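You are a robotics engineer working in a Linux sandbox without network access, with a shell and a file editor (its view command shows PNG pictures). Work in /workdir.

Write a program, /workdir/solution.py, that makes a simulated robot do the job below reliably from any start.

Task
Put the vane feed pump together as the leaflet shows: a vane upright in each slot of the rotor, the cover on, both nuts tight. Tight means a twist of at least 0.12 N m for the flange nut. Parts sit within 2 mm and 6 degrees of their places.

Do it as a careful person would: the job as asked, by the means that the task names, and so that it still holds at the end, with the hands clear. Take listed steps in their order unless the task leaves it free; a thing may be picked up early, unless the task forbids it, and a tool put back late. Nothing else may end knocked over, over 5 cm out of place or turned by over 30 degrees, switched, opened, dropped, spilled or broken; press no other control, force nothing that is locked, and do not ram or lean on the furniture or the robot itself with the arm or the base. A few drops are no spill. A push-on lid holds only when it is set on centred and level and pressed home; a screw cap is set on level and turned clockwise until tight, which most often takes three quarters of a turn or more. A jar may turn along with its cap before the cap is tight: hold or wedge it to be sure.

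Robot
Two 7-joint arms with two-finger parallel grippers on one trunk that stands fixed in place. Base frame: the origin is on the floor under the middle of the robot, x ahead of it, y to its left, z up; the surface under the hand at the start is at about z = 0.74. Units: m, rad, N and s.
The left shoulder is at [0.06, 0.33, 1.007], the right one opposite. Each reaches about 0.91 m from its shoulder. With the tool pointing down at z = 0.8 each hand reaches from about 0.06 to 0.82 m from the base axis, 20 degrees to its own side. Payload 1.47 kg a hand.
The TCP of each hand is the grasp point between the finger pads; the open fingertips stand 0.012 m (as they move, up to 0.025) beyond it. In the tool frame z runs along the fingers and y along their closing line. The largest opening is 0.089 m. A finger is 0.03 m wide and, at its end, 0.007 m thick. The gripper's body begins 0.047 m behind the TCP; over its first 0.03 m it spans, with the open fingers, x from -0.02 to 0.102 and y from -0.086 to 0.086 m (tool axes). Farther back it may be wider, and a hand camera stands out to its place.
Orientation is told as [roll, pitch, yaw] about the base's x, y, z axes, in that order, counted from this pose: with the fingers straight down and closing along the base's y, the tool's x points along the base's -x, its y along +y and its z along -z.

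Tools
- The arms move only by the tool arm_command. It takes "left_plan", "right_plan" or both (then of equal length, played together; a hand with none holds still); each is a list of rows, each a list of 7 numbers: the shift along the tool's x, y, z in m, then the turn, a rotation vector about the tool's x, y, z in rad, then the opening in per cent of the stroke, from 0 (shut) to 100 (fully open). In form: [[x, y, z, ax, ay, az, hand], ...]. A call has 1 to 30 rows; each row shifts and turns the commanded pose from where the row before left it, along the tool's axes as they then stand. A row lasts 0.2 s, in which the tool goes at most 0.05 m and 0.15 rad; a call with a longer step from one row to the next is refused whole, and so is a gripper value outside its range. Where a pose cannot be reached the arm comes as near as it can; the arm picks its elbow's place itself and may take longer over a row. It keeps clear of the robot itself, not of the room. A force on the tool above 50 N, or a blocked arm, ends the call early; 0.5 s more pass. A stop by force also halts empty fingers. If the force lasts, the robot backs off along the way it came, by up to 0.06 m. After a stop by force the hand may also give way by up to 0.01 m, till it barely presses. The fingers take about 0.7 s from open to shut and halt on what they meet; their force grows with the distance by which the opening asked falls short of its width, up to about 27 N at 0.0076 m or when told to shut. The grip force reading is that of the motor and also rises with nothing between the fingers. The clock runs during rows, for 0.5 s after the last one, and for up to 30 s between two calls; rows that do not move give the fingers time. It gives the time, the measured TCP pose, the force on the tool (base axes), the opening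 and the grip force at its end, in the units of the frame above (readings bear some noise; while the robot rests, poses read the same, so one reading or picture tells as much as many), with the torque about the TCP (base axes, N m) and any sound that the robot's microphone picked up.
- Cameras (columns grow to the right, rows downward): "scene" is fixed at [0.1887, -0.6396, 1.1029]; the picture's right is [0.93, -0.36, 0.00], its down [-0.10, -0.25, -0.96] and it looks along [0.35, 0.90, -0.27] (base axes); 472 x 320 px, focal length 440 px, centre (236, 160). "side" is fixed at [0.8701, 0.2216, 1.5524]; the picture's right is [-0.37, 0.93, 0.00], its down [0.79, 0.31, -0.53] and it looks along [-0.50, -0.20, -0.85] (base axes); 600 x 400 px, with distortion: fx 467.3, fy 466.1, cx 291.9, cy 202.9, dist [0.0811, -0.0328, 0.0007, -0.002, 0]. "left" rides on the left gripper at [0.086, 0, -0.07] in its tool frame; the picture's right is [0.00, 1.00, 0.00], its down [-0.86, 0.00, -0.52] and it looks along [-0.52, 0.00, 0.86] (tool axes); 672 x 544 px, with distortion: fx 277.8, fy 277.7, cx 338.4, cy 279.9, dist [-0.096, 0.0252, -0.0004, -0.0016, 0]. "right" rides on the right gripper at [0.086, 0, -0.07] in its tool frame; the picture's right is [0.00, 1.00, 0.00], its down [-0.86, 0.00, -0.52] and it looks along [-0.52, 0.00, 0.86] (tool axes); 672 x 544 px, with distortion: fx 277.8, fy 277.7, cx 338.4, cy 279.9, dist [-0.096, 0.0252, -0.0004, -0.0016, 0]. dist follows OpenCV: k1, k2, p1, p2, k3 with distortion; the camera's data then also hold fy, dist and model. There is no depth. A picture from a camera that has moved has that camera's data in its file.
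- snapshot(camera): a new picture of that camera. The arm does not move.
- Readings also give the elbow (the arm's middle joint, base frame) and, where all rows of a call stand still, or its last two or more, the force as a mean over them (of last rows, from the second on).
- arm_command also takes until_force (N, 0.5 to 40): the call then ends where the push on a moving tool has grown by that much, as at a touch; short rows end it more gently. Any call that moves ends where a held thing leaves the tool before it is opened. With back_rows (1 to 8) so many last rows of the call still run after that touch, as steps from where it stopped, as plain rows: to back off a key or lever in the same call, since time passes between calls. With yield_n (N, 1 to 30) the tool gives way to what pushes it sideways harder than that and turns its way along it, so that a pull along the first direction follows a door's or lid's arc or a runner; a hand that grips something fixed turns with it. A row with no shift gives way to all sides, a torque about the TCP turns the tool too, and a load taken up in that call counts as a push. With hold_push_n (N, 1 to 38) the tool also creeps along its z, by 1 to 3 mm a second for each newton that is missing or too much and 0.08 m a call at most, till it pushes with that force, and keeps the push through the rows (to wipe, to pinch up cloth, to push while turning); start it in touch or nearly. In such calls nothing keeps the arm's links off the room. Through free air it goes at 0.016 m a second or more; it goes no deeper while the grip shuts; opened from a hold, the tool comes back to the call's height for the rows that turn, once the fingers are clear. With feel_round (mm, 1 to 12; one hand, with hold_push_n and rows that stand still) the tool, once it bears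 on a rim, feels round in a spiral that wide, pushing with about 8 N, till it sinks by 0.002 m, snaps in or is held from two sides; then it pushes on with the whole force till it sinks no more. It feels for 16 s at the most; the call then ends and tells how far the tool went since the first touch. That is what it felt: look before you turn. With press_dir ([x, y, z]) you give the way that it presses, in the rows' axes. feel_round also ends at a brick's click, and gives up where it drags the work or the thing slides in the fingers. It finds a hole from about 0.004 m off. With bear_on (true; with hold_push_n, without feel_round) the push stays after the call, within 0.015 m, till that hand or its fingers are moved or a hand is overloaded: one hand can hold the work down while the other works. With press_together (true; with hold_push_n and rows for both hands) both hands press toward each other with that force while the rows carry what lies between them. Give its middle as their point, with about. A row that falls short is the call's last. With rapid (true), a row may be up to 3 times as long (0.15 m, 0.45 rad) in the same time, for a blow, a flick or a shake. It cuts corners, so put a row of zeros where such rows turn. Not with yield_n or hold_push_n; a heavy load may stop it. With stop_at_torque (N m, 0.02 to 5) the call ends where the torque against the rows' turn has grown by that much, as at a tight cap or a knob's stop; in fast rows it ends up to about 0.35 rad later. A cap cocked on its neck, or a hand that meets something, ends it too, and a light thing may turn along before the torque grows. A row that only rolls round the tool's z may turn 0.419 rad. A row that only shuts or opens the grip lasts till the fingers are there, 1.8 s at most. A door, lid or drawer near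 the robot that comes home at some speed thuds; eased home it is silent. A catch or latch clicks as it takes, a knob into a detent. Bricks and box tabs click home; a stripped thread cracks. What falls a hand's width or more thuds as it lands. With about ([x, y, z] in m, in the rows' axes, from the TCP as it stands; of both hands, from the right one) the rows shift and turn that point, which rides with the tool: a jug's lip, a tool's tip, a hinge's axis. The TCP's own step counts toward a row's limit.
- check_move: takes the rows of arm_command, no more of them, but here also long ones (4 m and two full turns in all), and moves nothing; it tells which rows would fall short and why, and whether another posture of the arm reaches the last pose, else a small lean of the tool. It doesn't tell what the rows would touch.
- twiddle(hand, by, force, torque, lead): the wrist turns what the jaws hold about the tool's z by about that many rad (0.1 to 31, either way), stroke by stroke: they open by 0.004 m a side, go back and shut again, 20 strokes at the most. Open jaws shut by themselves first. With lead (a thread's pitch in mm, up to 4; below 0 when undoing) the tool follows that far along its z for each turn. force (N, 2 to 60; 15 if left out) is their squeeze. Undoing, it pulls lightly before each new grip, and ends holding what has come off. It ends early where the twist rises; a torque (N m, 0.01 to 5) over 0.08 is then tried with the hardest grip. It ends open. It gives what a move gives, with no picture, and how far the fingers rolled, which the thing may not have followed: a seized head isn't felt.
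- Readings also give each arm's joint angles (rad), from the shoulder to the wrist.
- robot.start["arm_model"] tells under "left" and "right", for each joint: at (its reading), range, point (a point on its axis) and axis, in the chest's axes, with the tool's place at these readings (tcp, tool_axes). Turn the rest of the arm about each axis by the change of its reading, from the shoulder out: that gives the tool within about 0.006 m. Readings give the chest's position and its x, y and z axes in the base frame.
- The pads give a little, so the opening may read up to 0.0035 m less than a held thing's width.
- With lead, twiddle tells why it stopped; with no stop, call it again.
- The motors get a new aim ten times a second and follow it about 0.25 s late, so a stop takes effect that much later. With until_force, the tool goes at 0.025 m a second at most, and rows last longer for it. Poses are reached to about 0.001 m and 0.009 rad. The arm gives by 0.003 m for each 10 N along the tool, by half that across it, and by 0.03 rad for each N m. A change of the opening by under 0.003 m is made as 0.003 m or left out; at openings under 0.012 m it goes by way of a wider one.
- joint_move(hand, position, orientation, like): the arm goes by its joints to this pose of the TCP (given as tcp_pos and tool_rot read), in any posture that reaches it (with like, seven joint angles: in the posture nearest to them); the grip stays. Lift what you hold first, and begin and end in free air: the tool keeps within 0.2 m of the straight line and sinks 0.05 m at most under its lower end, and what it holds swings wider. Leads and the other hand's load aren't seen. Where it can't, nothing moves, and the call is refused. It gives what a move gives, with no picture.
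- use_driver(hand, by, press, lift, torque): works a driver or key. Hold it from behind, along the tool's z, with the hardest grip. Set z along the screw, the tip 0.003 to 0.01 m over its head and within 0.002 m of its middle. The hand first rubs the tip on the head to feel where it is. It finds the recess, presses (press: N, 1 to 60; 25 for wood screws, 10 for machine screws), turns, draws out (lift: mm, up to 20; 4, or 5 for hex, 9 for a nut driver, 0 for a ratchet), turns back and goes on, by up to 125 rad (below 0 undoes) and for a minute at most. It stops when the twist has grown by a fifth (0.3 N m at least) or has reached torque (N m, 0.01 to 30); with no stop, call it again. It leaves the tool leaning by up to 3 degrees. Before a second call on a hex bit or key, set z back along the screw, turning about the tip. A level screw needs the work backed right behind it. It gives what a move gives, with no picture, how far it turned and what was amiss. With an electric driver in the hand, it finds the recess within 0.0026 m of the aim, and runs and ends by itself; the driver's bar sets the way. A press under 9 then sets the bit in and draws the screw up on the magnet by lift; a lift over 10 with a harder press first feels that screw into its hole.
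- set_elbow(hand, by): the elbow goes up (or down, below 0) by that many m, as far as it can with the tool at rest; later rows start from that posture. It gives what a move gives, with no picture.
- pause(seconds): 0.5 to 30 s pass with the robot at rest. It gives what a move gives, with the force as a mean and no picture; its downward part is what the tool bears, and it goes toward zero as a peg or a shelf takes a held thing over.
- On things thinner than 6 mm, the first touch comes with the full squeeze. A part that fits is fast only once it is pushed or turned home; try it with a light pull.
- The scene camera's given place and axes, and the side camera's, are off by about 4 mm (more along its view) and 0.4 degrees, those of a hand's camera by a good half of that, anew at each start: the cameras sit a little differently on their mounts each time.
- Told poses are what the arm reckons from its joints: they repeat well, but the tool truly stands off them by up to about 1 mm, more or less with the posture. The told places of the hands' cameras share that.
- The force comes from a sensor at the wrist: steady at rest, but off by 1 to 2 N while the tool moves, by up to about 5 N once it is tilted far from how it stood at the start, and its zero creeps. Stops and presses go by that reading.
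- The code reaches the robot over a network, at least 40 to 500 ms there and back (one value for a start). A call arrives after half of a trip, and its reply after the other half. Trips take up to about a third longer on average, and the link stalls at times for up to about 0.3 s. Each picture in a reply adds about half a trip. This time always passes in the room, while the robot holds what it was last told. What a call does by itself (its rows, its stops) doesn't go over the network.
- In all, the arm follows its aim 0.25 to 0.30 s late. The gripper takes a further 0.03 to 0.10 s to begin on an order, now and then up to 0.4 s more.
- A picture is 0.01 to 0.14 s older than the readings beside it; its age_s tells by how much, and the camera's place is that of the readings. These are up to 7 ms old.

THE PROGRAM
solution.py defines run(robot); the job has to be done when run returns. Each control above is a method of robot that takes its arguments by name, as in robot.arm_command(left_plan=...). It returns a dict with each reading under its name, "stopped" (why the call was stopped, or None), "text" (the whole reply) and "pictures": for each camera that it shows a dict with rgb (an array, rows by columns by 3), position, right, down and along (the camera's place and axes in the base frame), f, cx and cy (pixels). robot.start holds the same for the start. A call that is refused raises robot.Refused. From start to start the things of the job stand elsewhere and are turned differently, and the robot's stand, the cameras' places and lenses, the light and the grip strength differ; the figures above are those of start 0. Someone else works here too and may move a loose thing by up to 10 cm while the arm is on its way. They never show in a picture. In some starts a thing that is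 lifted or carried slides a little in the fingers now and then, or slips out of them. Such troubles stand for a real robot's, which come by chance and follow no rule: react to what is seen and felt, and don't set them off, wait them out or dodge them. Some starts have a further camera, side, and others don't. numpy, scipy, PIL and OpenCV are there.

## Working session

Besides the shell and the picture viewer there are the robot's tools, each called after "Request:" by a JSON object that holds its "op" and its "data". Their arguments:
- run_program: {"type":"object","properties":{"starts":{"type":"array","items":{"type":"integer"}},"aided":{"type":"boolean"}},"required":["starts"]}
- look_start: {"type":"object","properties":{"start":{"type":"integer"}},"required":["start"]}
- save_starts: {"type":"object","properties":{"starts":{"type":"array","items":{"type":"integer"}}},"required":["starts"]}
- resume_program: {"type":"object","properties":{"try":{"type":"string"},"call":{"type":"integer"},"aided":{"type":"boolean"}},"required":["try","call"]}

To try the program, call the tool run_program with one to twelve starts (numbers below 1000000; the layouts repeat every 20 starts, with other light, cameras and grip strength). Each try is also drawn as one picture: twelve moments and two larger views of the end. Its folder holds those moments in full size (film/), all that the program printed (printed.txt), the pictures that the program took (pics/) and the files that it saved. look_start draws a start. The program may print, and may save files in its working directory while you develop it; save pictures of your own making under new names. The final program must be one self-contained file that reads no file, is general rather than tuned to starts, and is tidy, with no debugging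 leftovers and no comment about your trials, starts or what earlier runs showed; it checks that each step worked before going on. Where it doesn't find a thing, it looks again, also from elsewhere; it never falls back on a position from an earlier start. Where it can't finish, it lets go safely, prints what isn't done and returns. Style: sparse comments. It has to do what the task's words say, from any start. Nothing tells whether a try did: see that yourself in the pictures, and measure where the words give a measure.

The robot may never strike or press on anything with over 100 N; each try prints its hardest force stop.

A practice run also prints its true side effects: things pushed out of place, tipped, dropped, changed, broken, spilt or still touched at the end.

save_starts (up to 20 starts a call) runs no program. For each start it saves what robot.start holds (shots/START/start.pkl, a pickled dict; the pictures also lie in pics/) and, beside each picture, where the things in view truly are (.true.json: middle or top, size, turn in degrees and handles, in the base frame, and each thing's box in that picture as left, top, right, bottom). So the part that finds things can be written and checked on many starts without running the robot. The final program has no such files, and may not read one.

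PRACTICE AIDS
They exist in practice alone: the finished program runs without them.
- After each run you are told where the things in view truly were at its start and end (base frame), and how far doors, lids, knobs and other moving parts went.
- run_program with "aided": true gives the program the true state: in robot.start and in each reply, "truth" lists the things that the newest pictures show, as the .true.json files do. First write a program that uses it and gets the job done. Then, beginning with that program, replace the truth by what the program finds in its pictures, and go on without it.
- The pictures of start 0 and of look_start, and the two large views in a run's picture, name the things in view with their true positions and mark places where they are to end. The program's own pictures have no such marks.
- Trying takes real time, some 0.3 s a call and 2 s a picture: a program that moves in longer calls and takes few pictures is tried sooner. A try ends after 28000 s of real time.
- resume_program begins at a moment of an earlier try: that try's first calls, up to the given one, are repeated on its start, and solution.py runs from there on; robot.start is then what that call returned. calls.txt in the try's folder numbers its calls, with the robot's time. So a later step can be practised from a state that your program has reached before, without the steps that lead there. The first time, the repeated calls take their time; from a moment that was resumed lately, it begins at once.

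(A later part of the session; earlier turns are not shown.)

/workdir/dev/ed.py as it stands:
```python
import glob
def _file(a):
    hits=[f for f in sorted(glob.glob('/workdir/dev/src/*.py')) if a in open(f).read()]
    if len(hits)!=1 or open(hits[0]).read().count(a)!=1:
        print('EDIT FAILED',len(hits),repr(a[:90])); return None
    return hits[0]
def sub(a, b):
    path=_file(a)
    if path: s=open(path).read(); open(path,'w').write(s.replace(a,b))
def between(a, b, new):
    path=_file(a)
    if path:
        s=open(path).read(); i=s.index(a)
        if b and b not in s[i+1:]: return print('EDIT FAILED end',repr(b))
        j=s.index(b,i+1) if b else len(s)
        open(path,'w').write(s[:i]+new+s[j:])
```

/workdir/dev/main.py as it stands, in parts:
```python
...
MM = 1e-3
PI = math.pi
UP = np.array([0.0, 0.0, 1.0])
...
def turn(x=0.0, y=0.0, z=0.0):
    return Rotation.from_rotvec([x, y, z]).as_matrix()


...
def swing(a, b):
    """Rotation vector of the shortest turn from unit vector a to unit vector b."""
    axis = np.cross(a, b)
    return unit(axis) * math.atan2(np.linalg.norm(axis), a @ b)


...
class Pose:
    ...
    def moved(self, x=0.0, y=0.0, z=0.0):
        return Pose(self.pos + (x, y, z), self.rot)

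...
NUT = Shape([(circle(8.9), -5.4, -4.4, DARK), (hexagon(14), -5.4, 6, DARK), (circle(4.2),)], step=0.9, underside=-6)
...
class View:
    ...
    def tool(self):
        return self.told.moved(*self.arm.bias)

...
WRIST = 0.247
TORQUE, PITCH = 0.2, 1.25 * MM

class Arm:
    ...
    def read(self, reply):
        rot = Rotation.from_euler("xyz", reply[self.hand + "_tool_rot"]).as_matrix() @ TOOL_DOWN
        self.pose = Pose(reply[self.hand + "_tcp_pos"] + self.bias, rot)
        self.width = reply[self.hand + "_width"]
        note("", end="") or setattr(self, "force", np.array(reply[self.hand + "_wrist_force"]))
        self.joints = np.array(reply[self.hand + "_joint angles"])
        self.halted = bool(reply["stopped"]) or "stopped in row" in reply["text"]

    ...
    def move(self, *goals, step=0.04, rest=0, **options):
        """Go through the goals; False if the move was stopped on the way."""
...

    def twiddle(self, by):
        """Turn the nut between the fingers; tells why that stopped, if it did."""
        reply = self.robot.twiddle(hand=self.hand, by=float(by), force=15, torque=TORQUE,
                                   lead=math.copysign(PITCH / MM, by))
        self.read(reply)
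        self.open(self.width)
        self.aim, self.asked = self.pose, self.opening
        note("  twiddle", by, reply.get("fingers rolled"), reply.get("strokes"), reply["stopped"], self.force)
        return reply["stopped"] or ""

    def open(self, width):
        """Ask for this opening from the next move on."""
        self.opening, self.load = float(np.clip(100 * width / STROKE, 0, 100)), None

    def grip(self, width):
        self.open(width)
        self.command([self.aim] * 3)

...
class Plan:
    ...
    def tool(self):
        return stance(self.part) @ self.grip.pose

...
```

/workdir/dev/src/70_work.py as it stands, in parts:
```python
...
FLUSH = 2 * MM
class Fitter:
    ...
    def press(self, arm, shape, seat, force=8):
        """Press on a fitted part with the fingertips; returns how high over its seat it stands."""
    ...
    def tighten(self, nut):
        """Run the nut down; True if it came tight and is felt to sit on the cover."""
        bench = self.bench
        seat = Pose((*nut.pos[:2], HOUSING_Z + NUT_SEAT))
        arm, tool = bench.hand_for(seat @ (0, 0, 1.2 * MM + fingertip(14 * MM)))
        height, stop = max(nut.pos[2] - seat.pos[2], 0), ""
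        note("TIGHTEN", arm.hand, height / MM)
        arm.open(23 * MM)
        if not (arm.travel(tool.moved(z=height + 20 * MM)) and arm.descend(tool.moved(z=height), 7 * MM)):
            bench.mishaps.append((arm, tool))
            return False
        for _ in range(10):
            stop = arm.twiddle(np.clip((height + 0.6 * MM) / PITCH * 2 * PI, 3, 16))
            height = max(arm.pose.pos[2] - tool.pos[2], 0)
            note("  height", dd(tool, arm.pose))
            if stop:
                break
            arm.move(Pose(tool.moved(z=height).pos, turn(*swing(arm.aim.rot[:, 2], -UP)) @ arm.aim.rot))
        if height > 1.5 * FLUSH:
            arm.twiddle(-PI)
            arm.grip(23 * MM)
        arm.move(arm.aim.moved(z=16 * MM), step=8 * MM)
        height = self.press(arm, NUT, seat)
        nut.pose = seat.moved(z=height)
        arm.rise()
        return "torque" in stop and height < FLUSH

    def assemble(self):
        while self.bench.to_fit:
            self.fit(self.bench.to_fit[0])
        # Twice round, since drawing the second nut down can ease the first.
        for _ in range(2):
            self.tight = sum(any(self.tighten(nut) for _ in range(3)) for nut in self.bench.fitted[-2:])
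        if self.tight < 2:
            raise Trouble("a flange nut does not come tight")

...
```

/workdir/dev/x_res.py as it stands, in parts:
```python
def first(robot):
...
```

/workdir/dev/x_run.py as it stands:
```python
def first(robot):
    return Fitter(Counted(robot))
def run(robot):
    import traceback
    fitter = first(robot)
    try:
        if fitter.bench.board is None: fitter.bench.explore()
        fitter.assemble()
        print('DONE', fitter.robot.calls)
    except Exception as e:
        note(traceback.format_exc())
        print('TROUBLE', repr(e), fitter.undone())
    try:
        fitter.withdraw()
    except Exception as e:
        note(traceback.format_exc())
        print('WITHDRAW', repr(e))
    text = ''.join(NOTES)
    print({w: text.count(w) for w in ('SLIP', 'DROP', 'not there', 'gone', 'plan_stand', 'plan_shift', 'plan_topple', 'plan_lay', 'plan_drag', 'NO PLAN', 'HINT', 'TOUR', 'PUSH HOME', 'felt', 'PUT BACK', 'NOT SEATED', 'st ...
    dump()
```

```bash
cd /workdir/dev; cat > e1.py <<'E'
from ed import *
sub('''TORQUE, PITCH = 0.2, 1.25 * MM''','''TORQUE, PITCH = 0.18, 1.25 * MM''')
between('''    def twiddle(self, by):''','''        self.read(reply)
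        self.open(self.width)''','''    def twiddle(self, by, force=15, torque=TORQUE):
        """Turn the nut between the fingers; tells why that stopped, if it did."""
        lead = math.copysign(PITCH / MM, by)
        reply = self.robot.twiddle(hand=self.hand, by=float(by), force=force, torque=torque, lead=lead)
''')
between('''            if stop:
                break
''','''        arm.move(arm.aim.moved(z=16 * MM), step=8 * MM)
        height = self.press(arm, NUT''','''            arm.move(Pose(tool.moved(z=height).pos, turn(*swing(arm.aim.rot[:, 2], -UP)) @ arm.aim.rot))
            if stop:
                break
        if height > 1.5 * FLUSH:
            arm.twiddle(-PI)
        else:
            # The twist reads high in a quick stroke, so go on as far as the hardest grip can take the nut.
            stop += arm.twiddle(5, force=60, torque=1.7 * TORQUE)
        arm.grip(23 * MM)
''')
sub('''        # Twice round, since drawing the second nut down can ease the first.''','''        # Twice round, since each nut shifts the cover under the other.''')
E
python3 e1.py; sed -n '/def tighten/,/def undone/p' src/70_work.py; cat > x_t.py <<'E'
_tw = Arm.twiddle
def yaws(arm):
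    t = arm.robot.snapshot(camera='scene').get('truth')
    t = t['things'] if isinstance(t, dict) and 'things' in t else t
    if isinstance(t, dict): t = [x for v in t.values() for x in (v['things'] if isinstance(v, dict) else v)]
    return [int(y) for _, y in sorted({(x['centre'][1], x['yaw']) for x in t if x['name'] == 'flange nut'})]
def twiddle(self, by, **k):
    stop = _tw(self, by, **k)
    r = self.robot.last
    print(round(by, 1), k.get('force', ''), r.get('fingers rolled'), r.get('strokes'), stop[-24:], r.get('heard') or '', yaws(self))
    return stop
Arm.twiddle = twiddle
E
./res 028_start40 291 x_t.py
```

```text
    def tighten(self, nut):
        """Run the nut down; True if it came tight and is felt to sit on the cover."""
        bench = self.bench
        seat = Pose((*nut.pos[:2], HOUSING_Z + NUT_SEAT))
        arm, tool = bench.hand_for(seat @ (0, 0, 1.2 * MM + fingertip(14 * MM)))
        height, stop = max(nut.pos[2] - seat.pos[2], 0), ""
        note("TIGHTEN", arm.hand, height / MM)
        arm.open(23 * MM)
        if not (arm.travel(tool.moved(z=height + 20 * MM)) and arm.descend(tool.moved(z=height), 7 * MM)):
            bench.mishaps.append((arm, tool))
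            return False
        for _ in range(10):
            stop = arm.twiddle(np.clip((height + 0.6 * MM) / PITCH * 2 * PI, 3, 16))
            height = max(arm.pose.pos[2] - tool.pos[2], 0)
            note("  height", dd(tool, arm.pose))
            arm.move(Pose(tool.moved(z=height).pos, turn(*swing(arm.aim.rot[:, 2], -UP)) @ arm.aim.rot))
            if stop:
                break
        if height > 1.5 * FLUSH:
            arm.twiddle(-PI)
        else:
            # The twist reads high in a quick stroke, so go on as far as the hardest grip can take the nut.
            stop += arm.twiddle(5, force=60, torque=1.7 * TORQUE)
        arm.grip(23 * MM)
        arm.move(arm.aim.moved(z=16 * MM), step=8 * MM)
        height = self.press(arm, NUT, seat)
        nut.pose = seat.moved(z=height)
        arm.rise()
        return "torque" in stop and height < FLUSH

    def assemble(self):
        while self.bench.to_fit:
            self.fit(self.bench.to_fit[0])
        # Twice round, since each nut shifts the cover under the other.
        for _ in range(2):
            self.tight = sum(any(self.tighten(nut) for _ in range(3)) for nut in self.bench.fitted[-2:])
        if self.tight < 2:
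            raise Trouble("a flange nut does not come tight")

    def undone(self):
```

Request:
{"op": "resume_program", "data": {"try": "028_start40", "call": 291, "aided": true}}

```text
start 40: the program ran to its end; ended at 1042 s after 93 calls; force stops 0; side effects: none; picture: runs/033_start40/film.png
truly, at the start (base frame, m): liner ring middle [0.601, 0.211, 0.761], turned -92.0 degrees; slotted rotor middle [0.405, 0.177, 0.761], turned 170.0 degrees; bronze vane middle [0.453, 0.137, 0.761], turned 174.0 degrees; bronze vane middle [0.638, -0.04, 0.749], turned 155.0 degrees; bronze vane middle [0.629, 0.09, 0.749], turned 136.0 degrees; bronze vane middle [0.47, -0.088, 0.761], turned -66.0 degrees; feed pump cover middle [0.57, -0.065, 0.77], turned -90.0 degrees; flange nut middle [0.64, 0.155, 0.748], turned 91.0 degrees; flange nut middle [0.473, 0.233, 0.758], turned 35.0 degrees; folded grey t-shirt middle [0.524, 0.451, 0.769], turned -89.0 degrees; folded grey t-shirt middle [0.541, 0.456, 0.749], turned -91.0 degrees; brown carton left wall middle [0.51, -0.245, 0.748], turned to 2.0 degrees (shut 90.0, open 0.0); brown carton left bottom flap middle [0.425, -0.245, 0.748], turned to 0.0 degrees (shut 90.0, open 0.0); feed pump housing middle [0.545, 0.075, 0.795], turned -90.0 degrees; brown carton left top flap middle [0.595, -0.245, 0.748], turned to 0.0 degrees (shut 90.0, open 0.0); brown carton middle [0.51, -0.275, 0.742], turned -90.0 degrees
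truly, at the end (base frame, m): feed pump cover middle [0.544, 0.075, 0.83], turned -91.0 degrees; flange nut middle [0.545, 0.032, 0.828], turned 106.0 degrees; flange nut middle [0.545, 0.118, 0.828], turned -58.0 degrees; brown carton back bottom flap middle [0.421, -0.425, 0.751], turned to 0.0 degrees (shut 90.0, open 0.0); brown carton front bottom flap middle [0.421, -0.275, 0.742], turned to 0.0 degrees (shut 90.0, open 0.0); brown carton left bottom flap middle [0.425, -0.245, 0.748], turned to 0.0 degrees (shut 90.0, open 0.0); folded grey t-shirt middle [0.524, 0.451, 0.769], turned -89.0 degrees; brown carton back wall middle [0.51, -0.425, 0.751], turned to 178.0 degrees (shut 90.0, open 0.0); brown carton middle [0.51, -0.275, 0.742], turned -90.0 degrees; brown carton left wall middle [0.51, -0.245, 0.748], turned to 2.0 degrees (shut 90.0, open 0.0); folded grey t-shirt middle [0.541, 0.456, 0.749], turned -91.0 degrees; nozzle box middle [0.395, -0.625, 0.755], turned -87.0 degrees; brown carton back top flap middle [0.599, -0.425, 0.751], turned to 0.0 degrees (shut 90.0, open 0.0); brown carton front top flap middle [0.599, -0.275, 0.742], turned to 0.0 degrees (shut 90.0, open 0.0); brown carton left top flap middle [0.595, -0.245, 0.748], turned to 0.0 degrees (shut 90.0, open 0.0); glow plug box middle [0.47, -0.645, 0.756], turned -92.0 degrees
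truly, parts that move: brown carton left wall turns from 90 (shut) to 0 (open) degrees: 2 at the start, 2 to 2 on the way, 2 at the end; brown carton left bottom flap turns from 90 (shut) to 0 (open) degrees: 0 at the start, 0 to 0 on the way, 0 at the end; brown carton left top flap turns from 90 (shut) to 0 (open) degrees: 0 at the start, 0 to 0 on the way, 0 at the end; brown carton back bottom flap turns from 90 (shut) to 0 (open) degrees: 0 at the start, 0 to 0 on the way, 0 at the end; brown carton front bottom flap turns from 90 (shut) to 0 (open) degrees: 0 at the start, 0 to 0 on the way, 0 at the end; brown carton back wall turns from 90 (shut) to 0 (open) degrees: 178 at the start, 178 to 178 on the way, 178 at the end; brown carton front top flap turns from 90 (shut) to 0 (open) degrees: 0 at the start, 0 to 0 on the way, 0 at the end; brown carton back top flap turns from 90 (shut) to 0 (open) degrees: 0 at the start, 0 to 0 on the way, 0 at the end
16.0  16.005 7   [120, -168]
16.0  16.005 7   [120, -12]
15.2  6.423 5  to the torque asked for  [120, -52]
5 60 4.992 3   [120, -58]
16.0  16.005 7   [-79, -58]
16.0  16.005 7   [84, -58]
14.2  4.468 4  slip, at about 0.17 N m  [147, -58]
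5 60 4.992 3   [112, -58]
4.7  0.035 2  to the torque asked for  [111, -58]
5 60 4.992 3   [109, -58]
3.0  0.035 2  to the torque asked for  [109, -58]
5 60 4.992 3   [109, -58]
4.2  0.192 2  to the torque asked for  [108, -58]
5 60 4.992 3   [106, -58]
DONE 383
{}
```

```bash
cd /workdir/dev; ls; wc -l src/*; cat build.py; cat x_log.py x_run.py | head -80
```

```text
a.txt
b.txt
ba.pkl
build.py
cal.pkl
data.py
e1.py
ed.py
fing.py
found.pkl
found_0.pkl
found_11.pkl
found_2.pkl
found_8.pkl
hpar.pkl
hpar2.pkl
ik.py
lg
lib0.py
m0.png
m1.png
main.py
meas.py
meas2.py
meas3.py
mont.py
res
rs.py
show.py
src
src_v1
src_v2
src_v3
src_v4
t1.py
t2.py
t3.py
t_cal.py
t_cal2.py
t_cal3.py
t_clut.py
t_col.py
t_dbg.py
t_find.py
t_h.py
t_hand.py
t_housing.py
t_map.py
t_nut.py
t_plan.py
t_plan2.py
t_reg.py
t_tw.py
t_tw2.py
t_x.py
t_y.py
truth.py
v0.py
v1.py
vis0.py
x_collect.py
x_drop.py
x_log.py
x_res.py
x_run.py
x_stop.py
x_t.py
   93 src/10_geometry.py
  189 src/20_models.py
  304 src/30_vision.py
  188 src/35_find.py
  243 src/40_arm.py
  275 src/50_bench.py
  286 src/60_plan.py
  316 src/70_work.py
 1894 total
import glob,sys,re
src=''.join(open(f).read() for f in sorted(glob.glob('/workdir/dev/src/*.py')))
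quiet='\n\ndef note(*a, **k): pass\ndef dd(a, b):\n    d = departure(a, b)\n    return np.r_[d[:3] / MM, np.degrees(d[3:])]\nhd = dd\n'
open('/workdir/dev/main.py','w').write(src+quiet)
if sys.argv[1:]==['final']:
    src=''.join(l for l in src.splitlines(True) if not l.lstrip().startswith('note('))
    extra=''
else:
    extra=''.join('\n\n'+open(f).read() for f in sys.argv[1:])
open('/workdir/solution.py','w').write(src.rstrip('\n')+'\n'+extra)
import pickle, time
LOG = []
NOTES = []
def note(*a, end='\n'):
    with np.printoptions(precision=2, suppress=True, linewidth=200):
        NOTES.append(' '.join(str(np.round(x, 2) if isinstance(x, (np.ndarray, float)) else x) for x in a) + end)
def dd(a, b):
    d = departure(a, b)
    return np.r_[d[:3] / MM, np.degrees(d[3:])]
def hd(a, b):
    return np.r_[(b.pos - a.pos) / MM, np.degrees(rotvec(b.rot @ a.rot.T))]
def look(self, tag=''):
    reply = self.robot.snapshot(camera=self.hand)
    picture = reply["pictures"][self.hand]
    truth = reply.get('truth')
    if truth:
        try:
            things = truth['things'] if isinstance(truth, dict) and 'things' in truth else truth
            if isinstance(things, dict): things = [t for v in things.values() for t in (v['things'] if isinstance(v, dict) else v)]
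            rotor = [np.array(t['centre']) for t in things if t['name'] == 'slotted rotor']
            rs = [(round(math.degrees(math.atan2(*(np.array(t['centre']) - rotor[0])[[1, 0]]))), round(apart(t['centre'], rotor[0]) / MM, 1), t['centre'][2], t.get('tilt'))
                  for t in things if t['name'] == 'bronze vane' and rotor and rotor[0][2] > 0.8 and apart(t['centre'], rotor[0]) < 0.025]
            if rs: note('  TRUE', sorted(set(rs)))
        except Exception as e:
            note('  TRUE?', repr(e), str(truth)[:300])
    meta = {k: v for k, v in picture.items() if k != 'rgb'}
    LOG.append(dict(tag=tag, hand=self.hand, pos=self.pose.pos, rot=self.pose.rot, width=self.width, joints=self.joints, meta=meta, truth=truth,
                    bias=self.bias, mount=(self.mount.pos, self.mount.rot), wood=self.wood,
                    png=cv2.imencode('.png', np.ascontiguousarray(picture['rgb']))[1].tobytes()))
    note(f'[v{len(LOG) - 1}]', end='')
    return View(picture, self)
Arm.look = look
FITS = []
_refine = refine
SHAPES = dict(RING=RING, ROTOR=ROTOR, VANE=VANE, COVER=COVER, NUT=NUT, HOUSING=HOUSING, PLATE=PLATE, BOARD=BOARD)
def _name(shape): return next(k for k, v in SHAPES.items() if v is shape)
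def refine(shape, start, views, others=(), *a, **k):
    body = _refine(shape, start, views, others, *a, **k)
    FITS.append(dict(at=len(LOG) - 1, shape=_name(shape), start=(start.pos, start.rot), pose=(body.pose.pos, body.pose.rot), support=body.support,
                     bias=views[-1].arm.bias, n=len(views), others=[(_name(o.shape), o.pose.pos, o.pose.rot) for o in others]))
    return body
def dump(name='views.pkl'):
    pickle.dump(LOG, open(name, 'wb'))
    pickle.dump(FITS, open('fits.pkl', 'wb'))


class Counted:
    def __init__(self, robot, calls=0):
        self._robot, self.calls, self.Refused, self.start, self.last = robot, calls, robot.Refused, robot.start, {}
    def __getattr__(self, name):
        def call(**k):
            self.calls += 1
            self.last = getattr(self._robot, name)(**k)
            odd = {q: v for q, v in self.last.items() if v and not q.startswith(('left', 'right', 'chest', 'clock', 'text', 'pictures', 'truth', 'fingers rolled', 'strokes')) and 'as much as was asked' not in str(v)}
            if odd and name != 'twiddle': note(f'  !{self.calls}', name, odd)
            return self.last
        return call

def _pack(o):
    if isinstance(o, Shape): return ('#shape', _name(o))
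    if isinstance(o, Counted): return ('#robot',)
    if isinstance(o, (Pose, Body, Arm, Bench, Fitter, Plan, Grip)): return ('#obj', type(o).__name__, id(o), {k: _pack(v) for k, v in vars(o).items()})
    if isinstance(o, list): return [_pack(v) for v in o]
    if isinstance(o, tuple): return ('#tuple', [_pack(v) for v in o])
    return o

def _unpack(o, robot, memo):
    if isinstance(o, list): return [_unpack(v, robot, memo) for v in o]
    if isinstance(o, tuple) and o and isinstance(o[0], str) and o[0][0] == '#':
        if o[0] == '#shape': return SHAPES[o[1]]
        if o[0] == '#robot': return robot
        if o[0] == '#tuple': return tuple(_unpack(o[1], robot, memo))
        if o[2] not in memo:
            memo[o[2]] = x = object.__new__(globals()[o[1]])
            vars(x).update({k: _unpack(v, robot, memo) for k, v in o[3].items()})
        return memo[o[2]]
    return o

CHECKS = {}
def checkpoint(fitter, *more):
```

```bash
cd /workdir/dev; cat src/10_geometry.py src/20_models.py src/30_vision.py
```

```text
"""Assemble the vane feed pump: liner ring, rotor, four vanes, cover and two flange nuts."""
import collections
import contextlib
import copy
import dataclasses
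import functools
import itertools
import math

import cv2
import numpy as np
from scipy import ndimage
from scipy.spatial.transform import Rotation

MM = 1e-3
PI = math.pi
UP = np.array([0.0, 0.0, 1.0])
TOOL_DOWN = np.diag([-1.0, 1.0, -1.0])
TABLE_Z = 0.74
BOARD_Z = TABLE_Z + 12 * MM
HOUSING_Z = BOARD_Z + 58 * MM
CARD = 10 * MM
STROKE = 88.8 * MM


class Trouble(Exception):
    """The job cannot be finished."""


class Slip(Exception):
    """The part has left the fingers."""


# ---------------------------------------------------------------- geometry

def turn(x=0.0, y=0.0, z=0.0):
    return Rotation.from_rotvec([x, y, z]).as_matrix()


def rotvec(rot):
    return Rotation.from_matrix(rot).as_rotvec()


def unit(v):
    return v / np.maximum(np.linalg.norm(v, axis=-1, keepdims=True), 1e-12)


def swing(a, b):
    """Rotation vector of the shortest turn from unit vector a to unit vector b."""
    axis = np.cross(a, b)
    return unit(axis) * math.atan2(np.linalg.norm(axis), a @ b)


def level(rot):
    """The rotation with its z axis swung upright."""
    return turn(*swing(rot[:, 2], UP)) @ rot


def apart(a, b):
    return math.hypot(a[0] - b[0], a[1] - b[1])


class Pose:
    def __init__(self, pos=(0.0, 0.0, 0.0), rot=np.eye(3)):
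        self.pos = np.array(pos, float)
        self.rot = np.array(rot, float)

    def __matmul__(self, other):
        if isinstance(other, Pose):
            return Pose(self.pos + self.rot @ other.pos, self.rot @ other.rot)
        return np.asarray(other) @ self.rot.T + self.pos

    def inv(self):
        return Pose(-self.rot.T @ self.pos, self.rot.T)

    def moved(self, x=0.0, y=0.0, z=0.0):
        return Pose(self.pos + (x, y, z), self.rot)

    def along(self, x=0.0, y=0.0, z=0.0):
        return Pose(self @ (x, y, z), self.rot)

    def turned(self, x=0.0, y=0.0, z=0.0):
        return Pose(self.pos, self.rot @ turn(x, y, z))

    @property
    def tilt(self):
        return math.acos(np.clip(self.rot[2, 2], -1, 1))


def pointing_down(pos, yaw):
    return Pose(pos, turn(z=yaw) @ TOOL_DOWN)


# ---------------------------------------------------------------- models (outlines in mm)

BRONZE, STEEL, DARK, MAT = range(4)
Layer = collections.namedtuple("Layer", "outline bottom top colour", defaults=(0, 0, STEEL))


def circle(r, x=0.0, y=0.0):
    a = np.linspace(0, 2 * PI, 64, endpoint=False)
    return np.c_[x + r * np.cos(a), y + r * np.sin(a)]


def rect(w, h, x=0.0, y=0.0):
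    return np.array([[-w, -h], [w, -h], [w, h], [-w, h]]) / 2 + (x, y)


def hexagon(flats):
    a = np.arange(6) * PI / 3
    return flats / math.sqrt(3) * np.c_[np.cos(a), np.sin(a)]


class Shape:
    """A solid painted in layers, each over those before it; a layer without height is a hole."""

    def __init__(self, layers, step, cell=0.2, lowest_edge=-99.0, underside=None):
        layers = [Layer(*layer) for layer in layers]
        solid = [layer for layer in layers if layer.top > layer.bottom]
        self.cell, self.step = cell, step * MM
        self.half = max(np.abs(layer.outline).max() for layer in layers) + 2
        self.label = np.zeros((int(2 * self.half / cell) + 1,) * 2, np.uint8)
        for i, layer in enumerate(layers, 1):
            corners = np.round((layer.outline[:, ::-1] + self.half) / cell * 16).astype(np.int32)
            cv2.fillPoly(self.label, [corners], i, shift=4)
        spans = [(np.inf, -np.inf)] + [(lo, hi) if hi > lo else (np.inf, -np.inf) for _, lo, hi, _ in layers]
        self.bottoms, self.tops = np.array(spans).T
        self.bottom = ndimage.maximum_filter(self.bottoms[self.label], 4)
        self.top = ndimage.minimum_filter(self.tops[self.label], 4)
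        edges = np.array([e for i, layer in enumerate(layers, 1) for e in self.edges(i, layer.outline, step)])
        edges = edges[edges[:, 2] >= lowest_edge]
        self.points, self.tangents = edges[:, :3] * MM, edges[:, 3:]
        self.slabs = [np.array([(*p, z) for z in (lo, hi) for p in outline]) * MM for outline, lo, hi, _ in solid]
        self.colours = [layer.colour for layer in solid]
        if underside is not None:
            self.slabs[0][:len(solid[0].outline), 2] = underside * MM
        self.corners = np.vstack(self.slabs)
        self.radius = np.linalg.norm(self.corners, axis=1).max()

    def bulk(self):
        """Points spread evenly through the solid."""
        points = np.mgrid[-1:1:24j, -1:1:24j, -1:1:24j].reshape(3, -1).T * self.radius
        return points[self.contains(points)]

    def index(self, xy):
        ij = np.clip(np.round((xy + self.half) / self.cell).astype(int), 0, len(self.label) - 1)
        return ij[..., 0], ij[..., 1]

    def edges(self, layer, outline, step):
        sides = np.roll(outline, -1, 0) - outline
        lengths = np.linalg.norm(sides, axis=1)
        ends = np.cumsum(lengths)
        angular = len(outline) < 12
        for s in np.arange(step / 2, ends[-1], step):
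            k = np.searchsorted(ends, s)
            run = s - ends[k] + lengths[k]
            if angular and min(run, lengths[k] - run) < 0.7:
                continue
            t = sides[k] / lengths[k]
            p = outline[k] + run * t
            pair = [self.label[self.index(p + d * self.cell * np.array([t[1], -t[0]]))] for d in (-2, 2)]
            if layer not in pair:
                continue
            heights = list(self.tops[pair]) if self.tops[pair[0]] != self.tops[pair[1]] else []
            if self.bottoms[pair[0]] != self.bottoms[pair[1]]:
                heights.append(self.bottoms[pair].min())
            yield from ((*p, z, *t, 0) for z in heights if np.isfinite(z))
        for p in outline if angular and np.isfinite(self.tops[layer]) else ():
            out = unit(p - outline.mean(0)) * 3 * self.cell
            if self.label[self.index(p - out)] == layer:
                foot = max(self.bottoms[layer], self.tops[self.label[self.index(p + out)]])
                yield from ((*p, z, 0, 0, 1) for z in np.arange(foot + 1, self.tops[layer] - 0.7, step))

    def blocks(self, points, eye):
        """Which points are hidden from the eye by this solid; all in its own frame."""
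        steps = np.r_[np.arange(0.8, 10, 0.7), np.arange(10, 40, 1.5), np.arange(40, 130, 3.0)]
        return self.contains(points[:, None] + unit(eye - points)[:, None] * steps[:, None] * MM).any(1)

    def contains(self, points):
        ij, z = self.index(points[..., :2] / MM), points[..., 2] / MM
        return (z < self.top[ij] - 0.1) & (z > self.bottom[ij] + 0.1)


STUD_Y, SHAFT_X = 43.1 * MM, 2.4 * MM
BORE_DEPTH = 8 * MM
STACK = 18 * MM
COVER_GAP = STACK - 2 * BORE_DEPTH
NUT_SEAT = COVER_GAP + 16 * MM

WEB = np.array([(-11.5, -39), (11.5, -39), (16.5, -30), (16.5, 30),
                (11.5, 39), (-11.5, 39), (-16.5, 30), (-16.5, -30)])
SLOTS = [rect(13, 6.7, 14.6), rect(13, 6.7, -14.6), rect(6.7, 13, 0, 14.6), rect(6.7, 13, 0, -14.6)]

BOARD = Shape([(rect(220, 420), -12, 0)], step=6, cell=1.0, lowest_edge=-0.5)
PLATE = Shape([(rect(110, 140), -58, -44.5, MAT)], step=4, cell=0.5, lowest_edge=-45)
HOUSING = Shape([(WEB, -22, 0), (circle(12.5, 0, 43.1), -22, 0), (circle(12.5, 0, -43.1), -22, 0),
                 (circle(34), -22, 0), (circle(27.4), -22, -8.1), (rect(10, 10, 2.4), -22, 5.8, DARK),
                 (circle(3.3, 0, 43.1), -22, 28), (circle(3.3, 0, -43.1), -22, 28)], step=1.8, lowest_edge=-10)
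RING = Shape([(circle(27), -8.3, 8.3, DARK), (circle(22.9),)], step=2)
ROTOR = Shape([(circle(19.1), -9, 9, DARK), (rect(10.5, 10.5),)] + [(slot,) for slot in SLOTS], step=1.2)
VANE = Shape([(rect(11, 6), -9, 9, BRONZE)], step=0.9)
COVER = Shape([(WEB, 0, 9.8), (circle(12.5, 0, 43.1), 0, 9.8), (circle(12.5, 0, -43.1), 0, 9.8),
               (circle(4.8, 0, 43.1),), (circle(4.8, 0, -43.1),), (circle(33.9), 0, 14.3), (circle(27.4), 8, 14.3),
               (hexagon(21), 8, 28.3, BRONZE), (circle(6.7), 8, 36.5, BRONZE), (circle(4.2), 8, 28.3, BRONZE)],
              step=1.8)
NUT = Shape([(circle(8.9), -5.4, -4.4, DARK), (hexagon(14), -5.4, 6, DARK), (circle(4.2),)], step=0.9, underside=-6)
SMALL = (VANE, NUT)
STEPS = [RING, ROTOR, VANE, VANE, VANE, VANE, COVER, NUT, NUT]
# How high over its seat a part first meets the pump, and under which height it has found its way in.
ENTRY = {RING: 8 * MM, ROTOR: 18 * MM, VANE: 18 * MM, COVER: 26 * MM, NUT: 16 * MM}
INSIDE = {RING: 2.5 * MM, ROTOR: 11.5 * MM, VANE: 13 * MM, COVER: 2.5 * MM, NUT: 13 * MM}
NAMES = {RING: "liner ring", ROTOR: "rotor", VANE: "vane", COVER: "cover", NUT: "flange nut"}


class Body:
    """A shape at a pose; support is the share of its edges that were seen, floor the height that it rests on."""

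    def __init__(self, shape, pose, support=0.0):
        self.shape, self.pose, self.support = shape, pose, support
        self.floor, self.leaning = self.foot[2], False

    @property
    def pos(self):
        return self.pose.pos

    @property
    def corners(self):
        return self.pose @ self.shape.corners

    @property
    def foot(self):
        corners = self.corners
        return corners[corners[:, 2].argmin()]

    @property
    def top(self):
        return self.corners[:, 2].max()

    @property
    def upright(self):
        return self.pose.tilt < 0.8

    @property
    def lying(self):
        return abs(self.pose.tilt - PI / 2) < PI / 2 - 0.8


def slabs_upward(bodies):
    """The convex pieces of the bodies as (top, corners, colour), the lowest first."""
    slabs = [(b.pose @ slab, colour) for b in bodies for slab, colour in zip(b.shape.slabs, b.shape.colours)]
    return sorted(((float(slab[:, 2].max()), slab, colour) for slab, colour in slabs), key=lambda slab: slab[0])


def fingertip(width):
    """How far the fingertips stand beyond the TCP; the fingers swing on links."""
    return math.sqrt((55 * MM) ** 2 - (width / 2 - 8.9 * MM) ** 2) - 30 * MM


def hand_boxes(narrow, wide):
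    """Boxes (x0, x1, y0, y1, z0, z1) round the hand while it opens from narrow to wide."""
    a, b = narrow / MM / 2, wide / MM / 2
    t = max(fingertip(narrow), fingertip(wide)) / MM
    finger = [(-16, 16, a, b + 6.7, t - 40, t), (-8.5, 8.5, a + 6, b + 13, t - 45, t - 7),
              (-16, 16, min(a + 3, 14), b + 17, t - 75, t - 37), (-9, 9, a + 15, b + 32, t - 75, t - 46),
              (-9, 9, a + 30, b + 48, t - 90, t - 55)]
    mirrored = [(x0, x1, -y1, -y0, z0, z1) for x0, x1, y0, y1, z0, z1 in finger]
    body = [(-22, 30, -52, 52, -70, -40), (-37, 37, -52, 52, -150, -62), (-62, -30, -25, 25, -135, -72),
            (68, 104, -20, 20, -95, -47), (-48, 48, -48, 48, -290, -150)]
    return np.array([box for pair in zip(finger, mirrored) for box in pair] + body) * MM


def pad_edges():
    """Outline of the wide open pads as the hand camera sees it: points and tangents in the tool frame."""
    y, t = STROKE / MM / 2, fingertip(STROKE) / MM
    lines = [((-11, y + 0.5, t - 0.6), (11, y + 0.5, t - 0.6)), ((-15, y + 0.45, t - 30), (-15, y + 0.45, t - 6)),
             ((16, y + 7, t - 15), (16, y + 7, t - 4)), ((15, y + 3.2, t - 1), (15, y + 6, t - 1))]
    ends = np.array([np.array(line) * (1, side, 1) for line in lines for side in (1, -1)]) * MM
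    points = np.vstack([np.linspace(a, b, 10) for a, b in ends])
    return points, np.repeat(unit(ends[:, 1] - ends[:, 0]), 10, axis=0)


# ---------------------------------------------------------------- pictures

CAMERA = Pose((85.7 * MM, 0, -70 * MM), turn(y=-0.5425) @ turn(z=PI / 2))


def ramp(x, low, high):
    return np.clip((x - low) / (high - low), 0, 1)


def sample(image, uv, mode=cv2.INTER_LINEAR):
    flat = np.ascontiguousarray(uv, np.float32).reshape(-1, 2)
    padded = np.zeros(((len(flat) // 512 + 1) * 512, 2), np.float32)
    padded[:len(flat)] = flat
    values = cv2.remap(image, padded.reshape(-1, 512, 2), None, mode)
    return values.reshape(len(padded), -1)[:len(flat)].reshape(uv.shape[:-1] + image.shape[2:])


class View:
    """A hand camera's picture, placed by the TCP reading and the arm's calibrated camera mount."""

    def __init__(self, picture, arm):
        self.arm = arm
        axes = np.array([picture["right"], picture["down"], picture["along"]], float).T
        self.told = Pose(arm.pose.pos - arm.bias, Rotation.from_matrix(axes).as_matrix() @ CAMERA.rot.T)
        self.focal = np.array([picture["f"], picture.get("fy", picture["f"])])
        self.centre = np.array([picture["cx"], picture["cy"]]) - 0.5
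        self.dist = np.array(picture.get("dist", np.zeros(5)), float)
        self.image = np.asarray(picture["rgb"], np.float32)
        self.width = arm.width
        self.clear = self.past_fingers(arm.width)

    @property
    def tool(self):
        return self.told.moved(*self.arm.bias)

    @property
    def camera(self):
        return self.tool @ self.arm.mount

    def project(self, points):
        camera = self.camera
        q = (points - camera.pos) @ camera.rot
        depth = np.maximum(q[..., 2], 1e-3)
        x, y = np.clip(q[..., 0] / depth, -2, 2), np.clip(q[..., 1] / depth, -2, 2)
        k1, k2, p1, p2, k3 = self.dist
        r = x * x + y * y
        gain = 1 + r * (k1 + r * (k2 + r * k3))
        bent = [x * gain + 2 * p1 * x * y + p2 * (r + 2 * x * x), y * gain + p1 * (r + 2 * y * y) + 2 * p2 * x * y]
        return np.stack(bent, -1) * self.focal + self.centre

    def paint(self, image, points, value):
        hull = cv2.convexHull(self.project(points).astype(np.float32))
        return cv2.fillConvexPoly(image, np.round(hull).astype(np.int32), value)

    def past_fingers(self, width):
        clear = np.zeros(self.image.shape[:2], np.uint8)
        clear[4:-54, 4:-4] = 1
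        for box in hand_boxes(width, width)[:10]:
            self.paint(clear, self.tool @ list(itertools.product(*box.reshape(3, 2))), 0)
        return cv2.erode(clear, np.ones((5, 5), np.uint8))

    def sees(self, points, bodies=()):
        seen = sample(self.clear, self.project(points), cv2.INTER_NEAREST) > 0
        eye = self.camera.pos
        rays = unit(points - eye)
        for body in bodies:
            near = seen & (np.linalg.norm(np.cross(rays, body.pos - eye), axis=-1) < body.shape.radius + MM)
            if near.any():
                local = body.pose.inv()
                seen[near] = ~body.shape.blocks(local @ points[near], local @ eye)
        return seen

    def outline(self, points, tangents):
        """Pixels and unit normals of edge points."""
        uv = self.project(points)
        run = unit(self.project(points + tangents * MM) - uv)
        return uv, np.c_[run[:, 1], -run[:, 0]]

    def tensor(self):
        soft = cv2.GaussianBlur(np.log(self.image + 25), (0, 0), 0.8)
        gx, gy = (cv2.Sobel(soft, cv2.CV_32F, *order) / 8 for order in ((1, 0), (0, 1)))
        return np.dstack([(gx * gx).sum(2), (gx * gy).sum(2), (gy * gy).sum(2)])

    def contrast(self, uv, normals):
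        """0 to 1: how clearly an edge runs across the normals at these pixels."""
        xx, xy, yy = np.moveaxis(sample(self.tensor, uv), -1, 0)
        nx, ny = normals[..., 0], normals[..., 1]
        across = nx * nx * xx + 2 * nx * ny * xy + ny * ny * yy
        excess = np.maximum(across - 3 * (xx + yy - across), 0)
        return np.sqrt(excess / (xx + yy + 0.06 ** 2))

    def hues(self):
        """Red over green, green over blue, and brightness, all as logarithms."""
        r, g, b = np.moveaxis(np.log(cv2.GaussianBlur(self.image, (0, 0), 0.8) + 6), -1, 0)
        return np.dstack([r - g, g - b, (r + g + b) / 3])

    def colours(self):
        """0 to 1 for each pixel: BRONZE, STEEL, DARK and MAT, judged against the board's wood."""
        red, yellow, light = np.moveaxis(self.hues - self.arm.wood, -1, 0)
        bronze = ramp(red + yellow, 0.1, 0.25)
        mat = ramp(yellow - red, 0.02, 0.14) * ramp(-yellow, 0.02, 0.08)
        dark = ramp(-light, 0.25, 0.6) * ramp(-yellow, 0.05, 0.2) * (1 - mat * ramp(light, -1.2, -0.8))
        steel = np.maximum(ramp(-yellow, 0.12, 0.24) * (1 - mat), dark)
        return np.dstack([bronze, steel, dark, mat]).astype(np.float32)

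    def edge_offsets(self, uv, normals, reach):
        """Distance along each normal to the likeliest edge, in pixels, and its weight."""
        steps = np.arange(-reach - 1.5, reach + 1.6, 0.5)
        line = uv[:, None] + normals[:, None] * steps[:, None]
        beside = (normals[:, ::-1] * (1, -1))[:, None]
        profile = sum(sample(self.image, line + k * beside, cv2.INTER_CUBIC) for k in (-1, 0, 1)) / 3
        slope = ndimage.gaussian_filter1d(np.linalg.norm(profile[:, 2:] - profile[:, :-2], axis=2), 0.8, axis=1)
        before, here, after, steps = slope[:, :-2], slope[:, 1:-1], slope[:, 2:], steps[2:-2]
        merit = ((here >= after) & (here > before)) * np.sqrt(here) * np.exp(-(steps / reach) ** 2)
        best = np.arange(len(uv)), merit.argmax(1)
        fraction = (before - after)[best] / np.minimum((before - 2 * here + after)[best], -1e-6) / 2
        weight = (merit[best] > 0) * np.clip((here[best] - 2.5) / 8, 0, 1)
        return steps[best[1]] + np.clip(fraction, -1, 1) / 2, weight


def edge_terms(view, points, tangents, reach):
    """For edge points: how a shift moves each across its edge in the picture, its offset there, and a weight."""
    uv, normals = view.outline(points, tangents)
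    pull = np.stack([((view.project(points + e * 1e-4) - uv) * normals).sum(1) / 1e-4 for e in np.eye(3)], 1)
    return (pull, *view.edge_offsets(uv, normals, reach))


def leverage(frame, points, pull):
    """The pull of edge points on a shift and a turn of the frame that carries them."""
    pull = pull @ frame.rot
    return np.c_[pull, np.cross(frame.inv() @ points, pull)]


def departure(start, pose):
    change = start.inv() @ pose
    return np.r_[change.pos, rotvec(change.rot)]


def stepped(pose, step):
    return pose @ Pose(step[:3], turn(*step[3:6]))


def solve(terms, reach, drift, slack):
    """Robust least squares on rows (derivatives, offset, weight); returns the step and the share that match."""
    terms = np.vstack(terms)
    jacobian, offsets, weights = terms[:, :-2], terms[:, -2], terms[:, -1]
    stiffness, step = (1.0 / np.asarray(slack, float)) ** 2, np.zeros(len(drift))
    for scale in (reach, reach / 2, reach / 3, reach / 4, reach / 4):
        w = weights / (1 + ((offsets - jacobian @ step) / scale) ** 2)
        step = np.linalg.solve(jacobian.T @ (jacobian * w[:, None]) + np.diag(stiffness),
                               jacobian.T @ (w * offsets) - stiffness * drift)
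    return step, np.mean(weights * (np.abs(offsets - jacobian @ step) < 0.8))


def visible_edges(shape, pose, view, others=()):
    shapes = [HOUSING, PLATE] if shape is HOUSING else [shape]
    points, tangents = pose @ np.vstack([s.points for s in shapes]), np.vstack([s.tangents for s in shapes])
    seen = np.flatnonzero(view.sees(points, [Body(s, pose) for s in shapes] + list(others)))
    seen = seen[np.sort(np.unique(view.project(points[seen]) // 1.5 @ (1, 4096), return_index=True)[1])]
    return points[seen], tangents[seen] @ pose.rot.T


# How far off a pose may be, in x, y, z and about them.
LEVEL = (5 * MM, 5 * MM, 5 * MM, 1e-3, 1e-3, 0.2)
FLAT = (5 * MM, 5 * MM, MM, 1e-3, 1e-3, 0.2)
STANDING = (5 * MM, 5 * MM, 0.1 * MM, 1e-3, 1e-3, 0.2)
LEANING = (4 * MM, 4 * MM, 0.5 * MM, 0.15, 0.15, 0.2)
COCKED = (3 * MM, 3 * MM, 2 * MM, 0.15, 0.15, 0.2)
KNOWN = (MM, MM, 0.5 * MM, 0.03, 0.03, 0.05)
IN_SEAT = (0.3 * MM, 0.3 * MM, 0.1 * MM, 1e-3, 1e-3, 0.1)
IN_HAND = (0.7 * MM, 0.5 * MM, 1.5 * MM, 0.03, 0.03, 0.03)


def refine(shape, start, views, others, slack, reaches=(4, 3, 2, 1.5), origin=None, enough=22):
    """Move a shape until its edges lie on those in the pictures; slack is how far off it may be, at its foot or in
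    the given frame.

    Where there are several views, each may be misplaced a little. With fewer than enough edge points in a view,
    the support is cut.
    """
    frame = origin = origin or Pose(Body(shape, start).foot if slack is LEANING else start.pos)
    within, errors, share = origin.inv() @ start, np.zeros((len(views), 3)), 0.0
    slack = np.r_[slack, np.full(errors.size, 0.2 * MM if len(views) > 1 else 1e-6)]
    for reach in reaches:
        terms = []
        for k, view in enumerate(views):
            points, tangents = visible_edges(shape, (frame @ within).moved(*errors[k]), view, others)
            if len(points):
                pull, offsets, weights = edge_terms(view, points, tangents, reach)
                terms.append(np.c_[leverage(frame, points, pull), np.kron(np.eye(len(views))[k], pull),
                                   offsets, weights])
        if sum(map(len, terms)) < 6:
            return Body(shape, start, 0.0)
        step, share = solve(terms, reach, np.r_[departure(origin, frame), errors.ravel()], slack)
        frame, errors = stepped(frame, step), errors + step[6:].reshape(-1, 3)
    return Body(shape, frame @ within, share * min(1.0, sum(map(len, terms)) / (enough * len(views))))


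def clearest(bodies):
    return max(bodies, key=lambda body: body.support)


def calibrate(arm, views, bodies, reaches=(3, 2, 1.5)):
    """Fit the camera's mount to the open pads and to the bodies, which are measured along with it but keep their
    heights from one another; returns the share of edges that match."""
    pads, along = pad_edges()
    slack, share = (3 * MM,) * 3 + (2e-3,) * 3 + (5 * MM,) + STANDING * len(bodies), 0.0
    for reach in reaches:
        terms = []
        for view in views:
            edges = [visible_edges(body.shape, body.pose, view, bodies[:k]) for k, body in enumerate(bodies)]
            for k, (points, tangents) in enumerate([(view.tool @ pads, along @ view.tool.rot.T)] + edges):
                if len(points):
                    pull, offsets, weights = edge_terms(view, points, tangents, reach)
                    own = [leverage(body.pose, points, pull) * (i == k) for i, body in enumerate(bodies, 1)]
                    terms.append(np.column_stack([-leverage(view.camera, points, pull), pull[:, 2] * (k > 0), *own,
                                                  offsets, weights]))
        step, share = solve(terms, reach, np.r_[departure(CAMERA, arm.mount), np.zeros(len(slack) - 6)], slack)
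        arm.mount = stepped(arm.mount, step)
        for body, own in zip(bodies, step[7:].reshape(-1, 6)):
            body.pose = stepped(body.pose, own).moved(z=step[6])
    return share


def search(shape, pose, shifts, views, others=()):
    """The shift of the pose at which the shape's edges show most clearly: (score, pose)."""
    total, count = np.zeros(len(shifts)), 0
    for view in views:
        points, tangents = visible_edges(shape, pose, view, others)
        if not len(points):
            continue
        thin = max(1, len(points) // 60)
        uv, normals = view.outline(points[::thin], tangents[::thin])
        slide = view.project(pose.pos + shifts) - view.project(pose.pos)
        total += view.contrast(uv + slide[:, None], normals).sum(1)
        count += len(uv)
    return total.max() / (count + 10), pose.moved(*shifts[total.argmax()])


def lattice(radius, step, heights=(0.0,)):
    a = np.arange(-radius, radius + step / 2, step)
    return np.array([(x, y, z) for x in a for y in a for z in heights if math.hypot(x, y) <= radius * 1.05])


class Grid:
    """The work area seen from above."""

    def __init__(self, cell):
        self.cell, self.origin = cell, np.array([0.15, -0.55])
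        self.size = (round(0.75 / cell), round(1.1 / cell))

    def points(self, z):
        ij = np.moveaxis(np.indices(self.size), 0, -1)
        return np.dstack([self.origin + ij * self.cell, np.full(self.size, z)])

    def index(self, points):
        ij = np.round((points[..., :2] - self.origin) / self.cell).astype(int)
        return np.clip(ij[..., 0], 0, self.size[0] - 1), np.clip(ij[..., 1], 0, self.size[1] - 1)

    def paint(self, image, points, value):
        hull = cv2.convexHull(((points[:, :2] - self.origin) / self.cell)[:, ::-1].astype(np.float32))
        cv2.fillConvexPoly(image, np.round(hull * 16).astype(np.int32), value, shift=4)
        return image

    def peaks(self, score, spacing, floor, most):
        crest = (score == ndimage.maximum_filter(score, int(2 * spacing / self.cell) | 1)) & (score > floor)
        cells = np.argwhere(crest)[np.argsort(-score[crest])[:most]]
        return [self.origin + ij * self.cell for ij in cells]


GRID, FINE = Grid(2 * MM), Grid(MM)


def circle_scores(view, z, radii):
    """How well level circles of these radii at height z fit round each grid cell."""
    points = GRID.points(z)
    uv = view.project(points)
    seen = sample(view.clear, uv, cv2.INTER_NEAREST)
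    score = np.zeros(GRID.size, np.float32)
    angles = np.arange(12) * PI / 12
    for a in angles:
        radial = np.array([math.cos(a), math.sin(a)])
        run = unit(view.project(points + (-radial[1] * MM, radial[0] * MM, 0)) - uv)
        contrast = view.contrast(uv, run[..., ::-1] * (1, -1)) * seen
        for r in np.r_[radii, -np.array(radii)]:
            score += ndimage.shift(contrast, radial * r / GRID.cell, order=1)
    return score / (2 * len(angles) * len(radii))


def find_housing(views):
    best = Body(HOUSING, Pose())
    for view in views:
        for xy in GRID.peaks(circle_scores(view, HOUSING_Z, (34 * MM, 27.4 * MM)), 20 * MM, 0.2, 3):
            poses = [Pose((*xy, HOUSING_Z), turn(z=a)) for a in np.arange(0, PI, PI / 24)]
            pose = max((search(HOUSING, p, lattice(4 * MM, 2 * MM), [view]) for p in poses), key=lambda t: t[0])[1]
            for flip in (0, PI):
                body = refine(HOUSING, pose.turned(z=flip), [view], (), FLAT)
                best = clearest([best, body])
    return best
```

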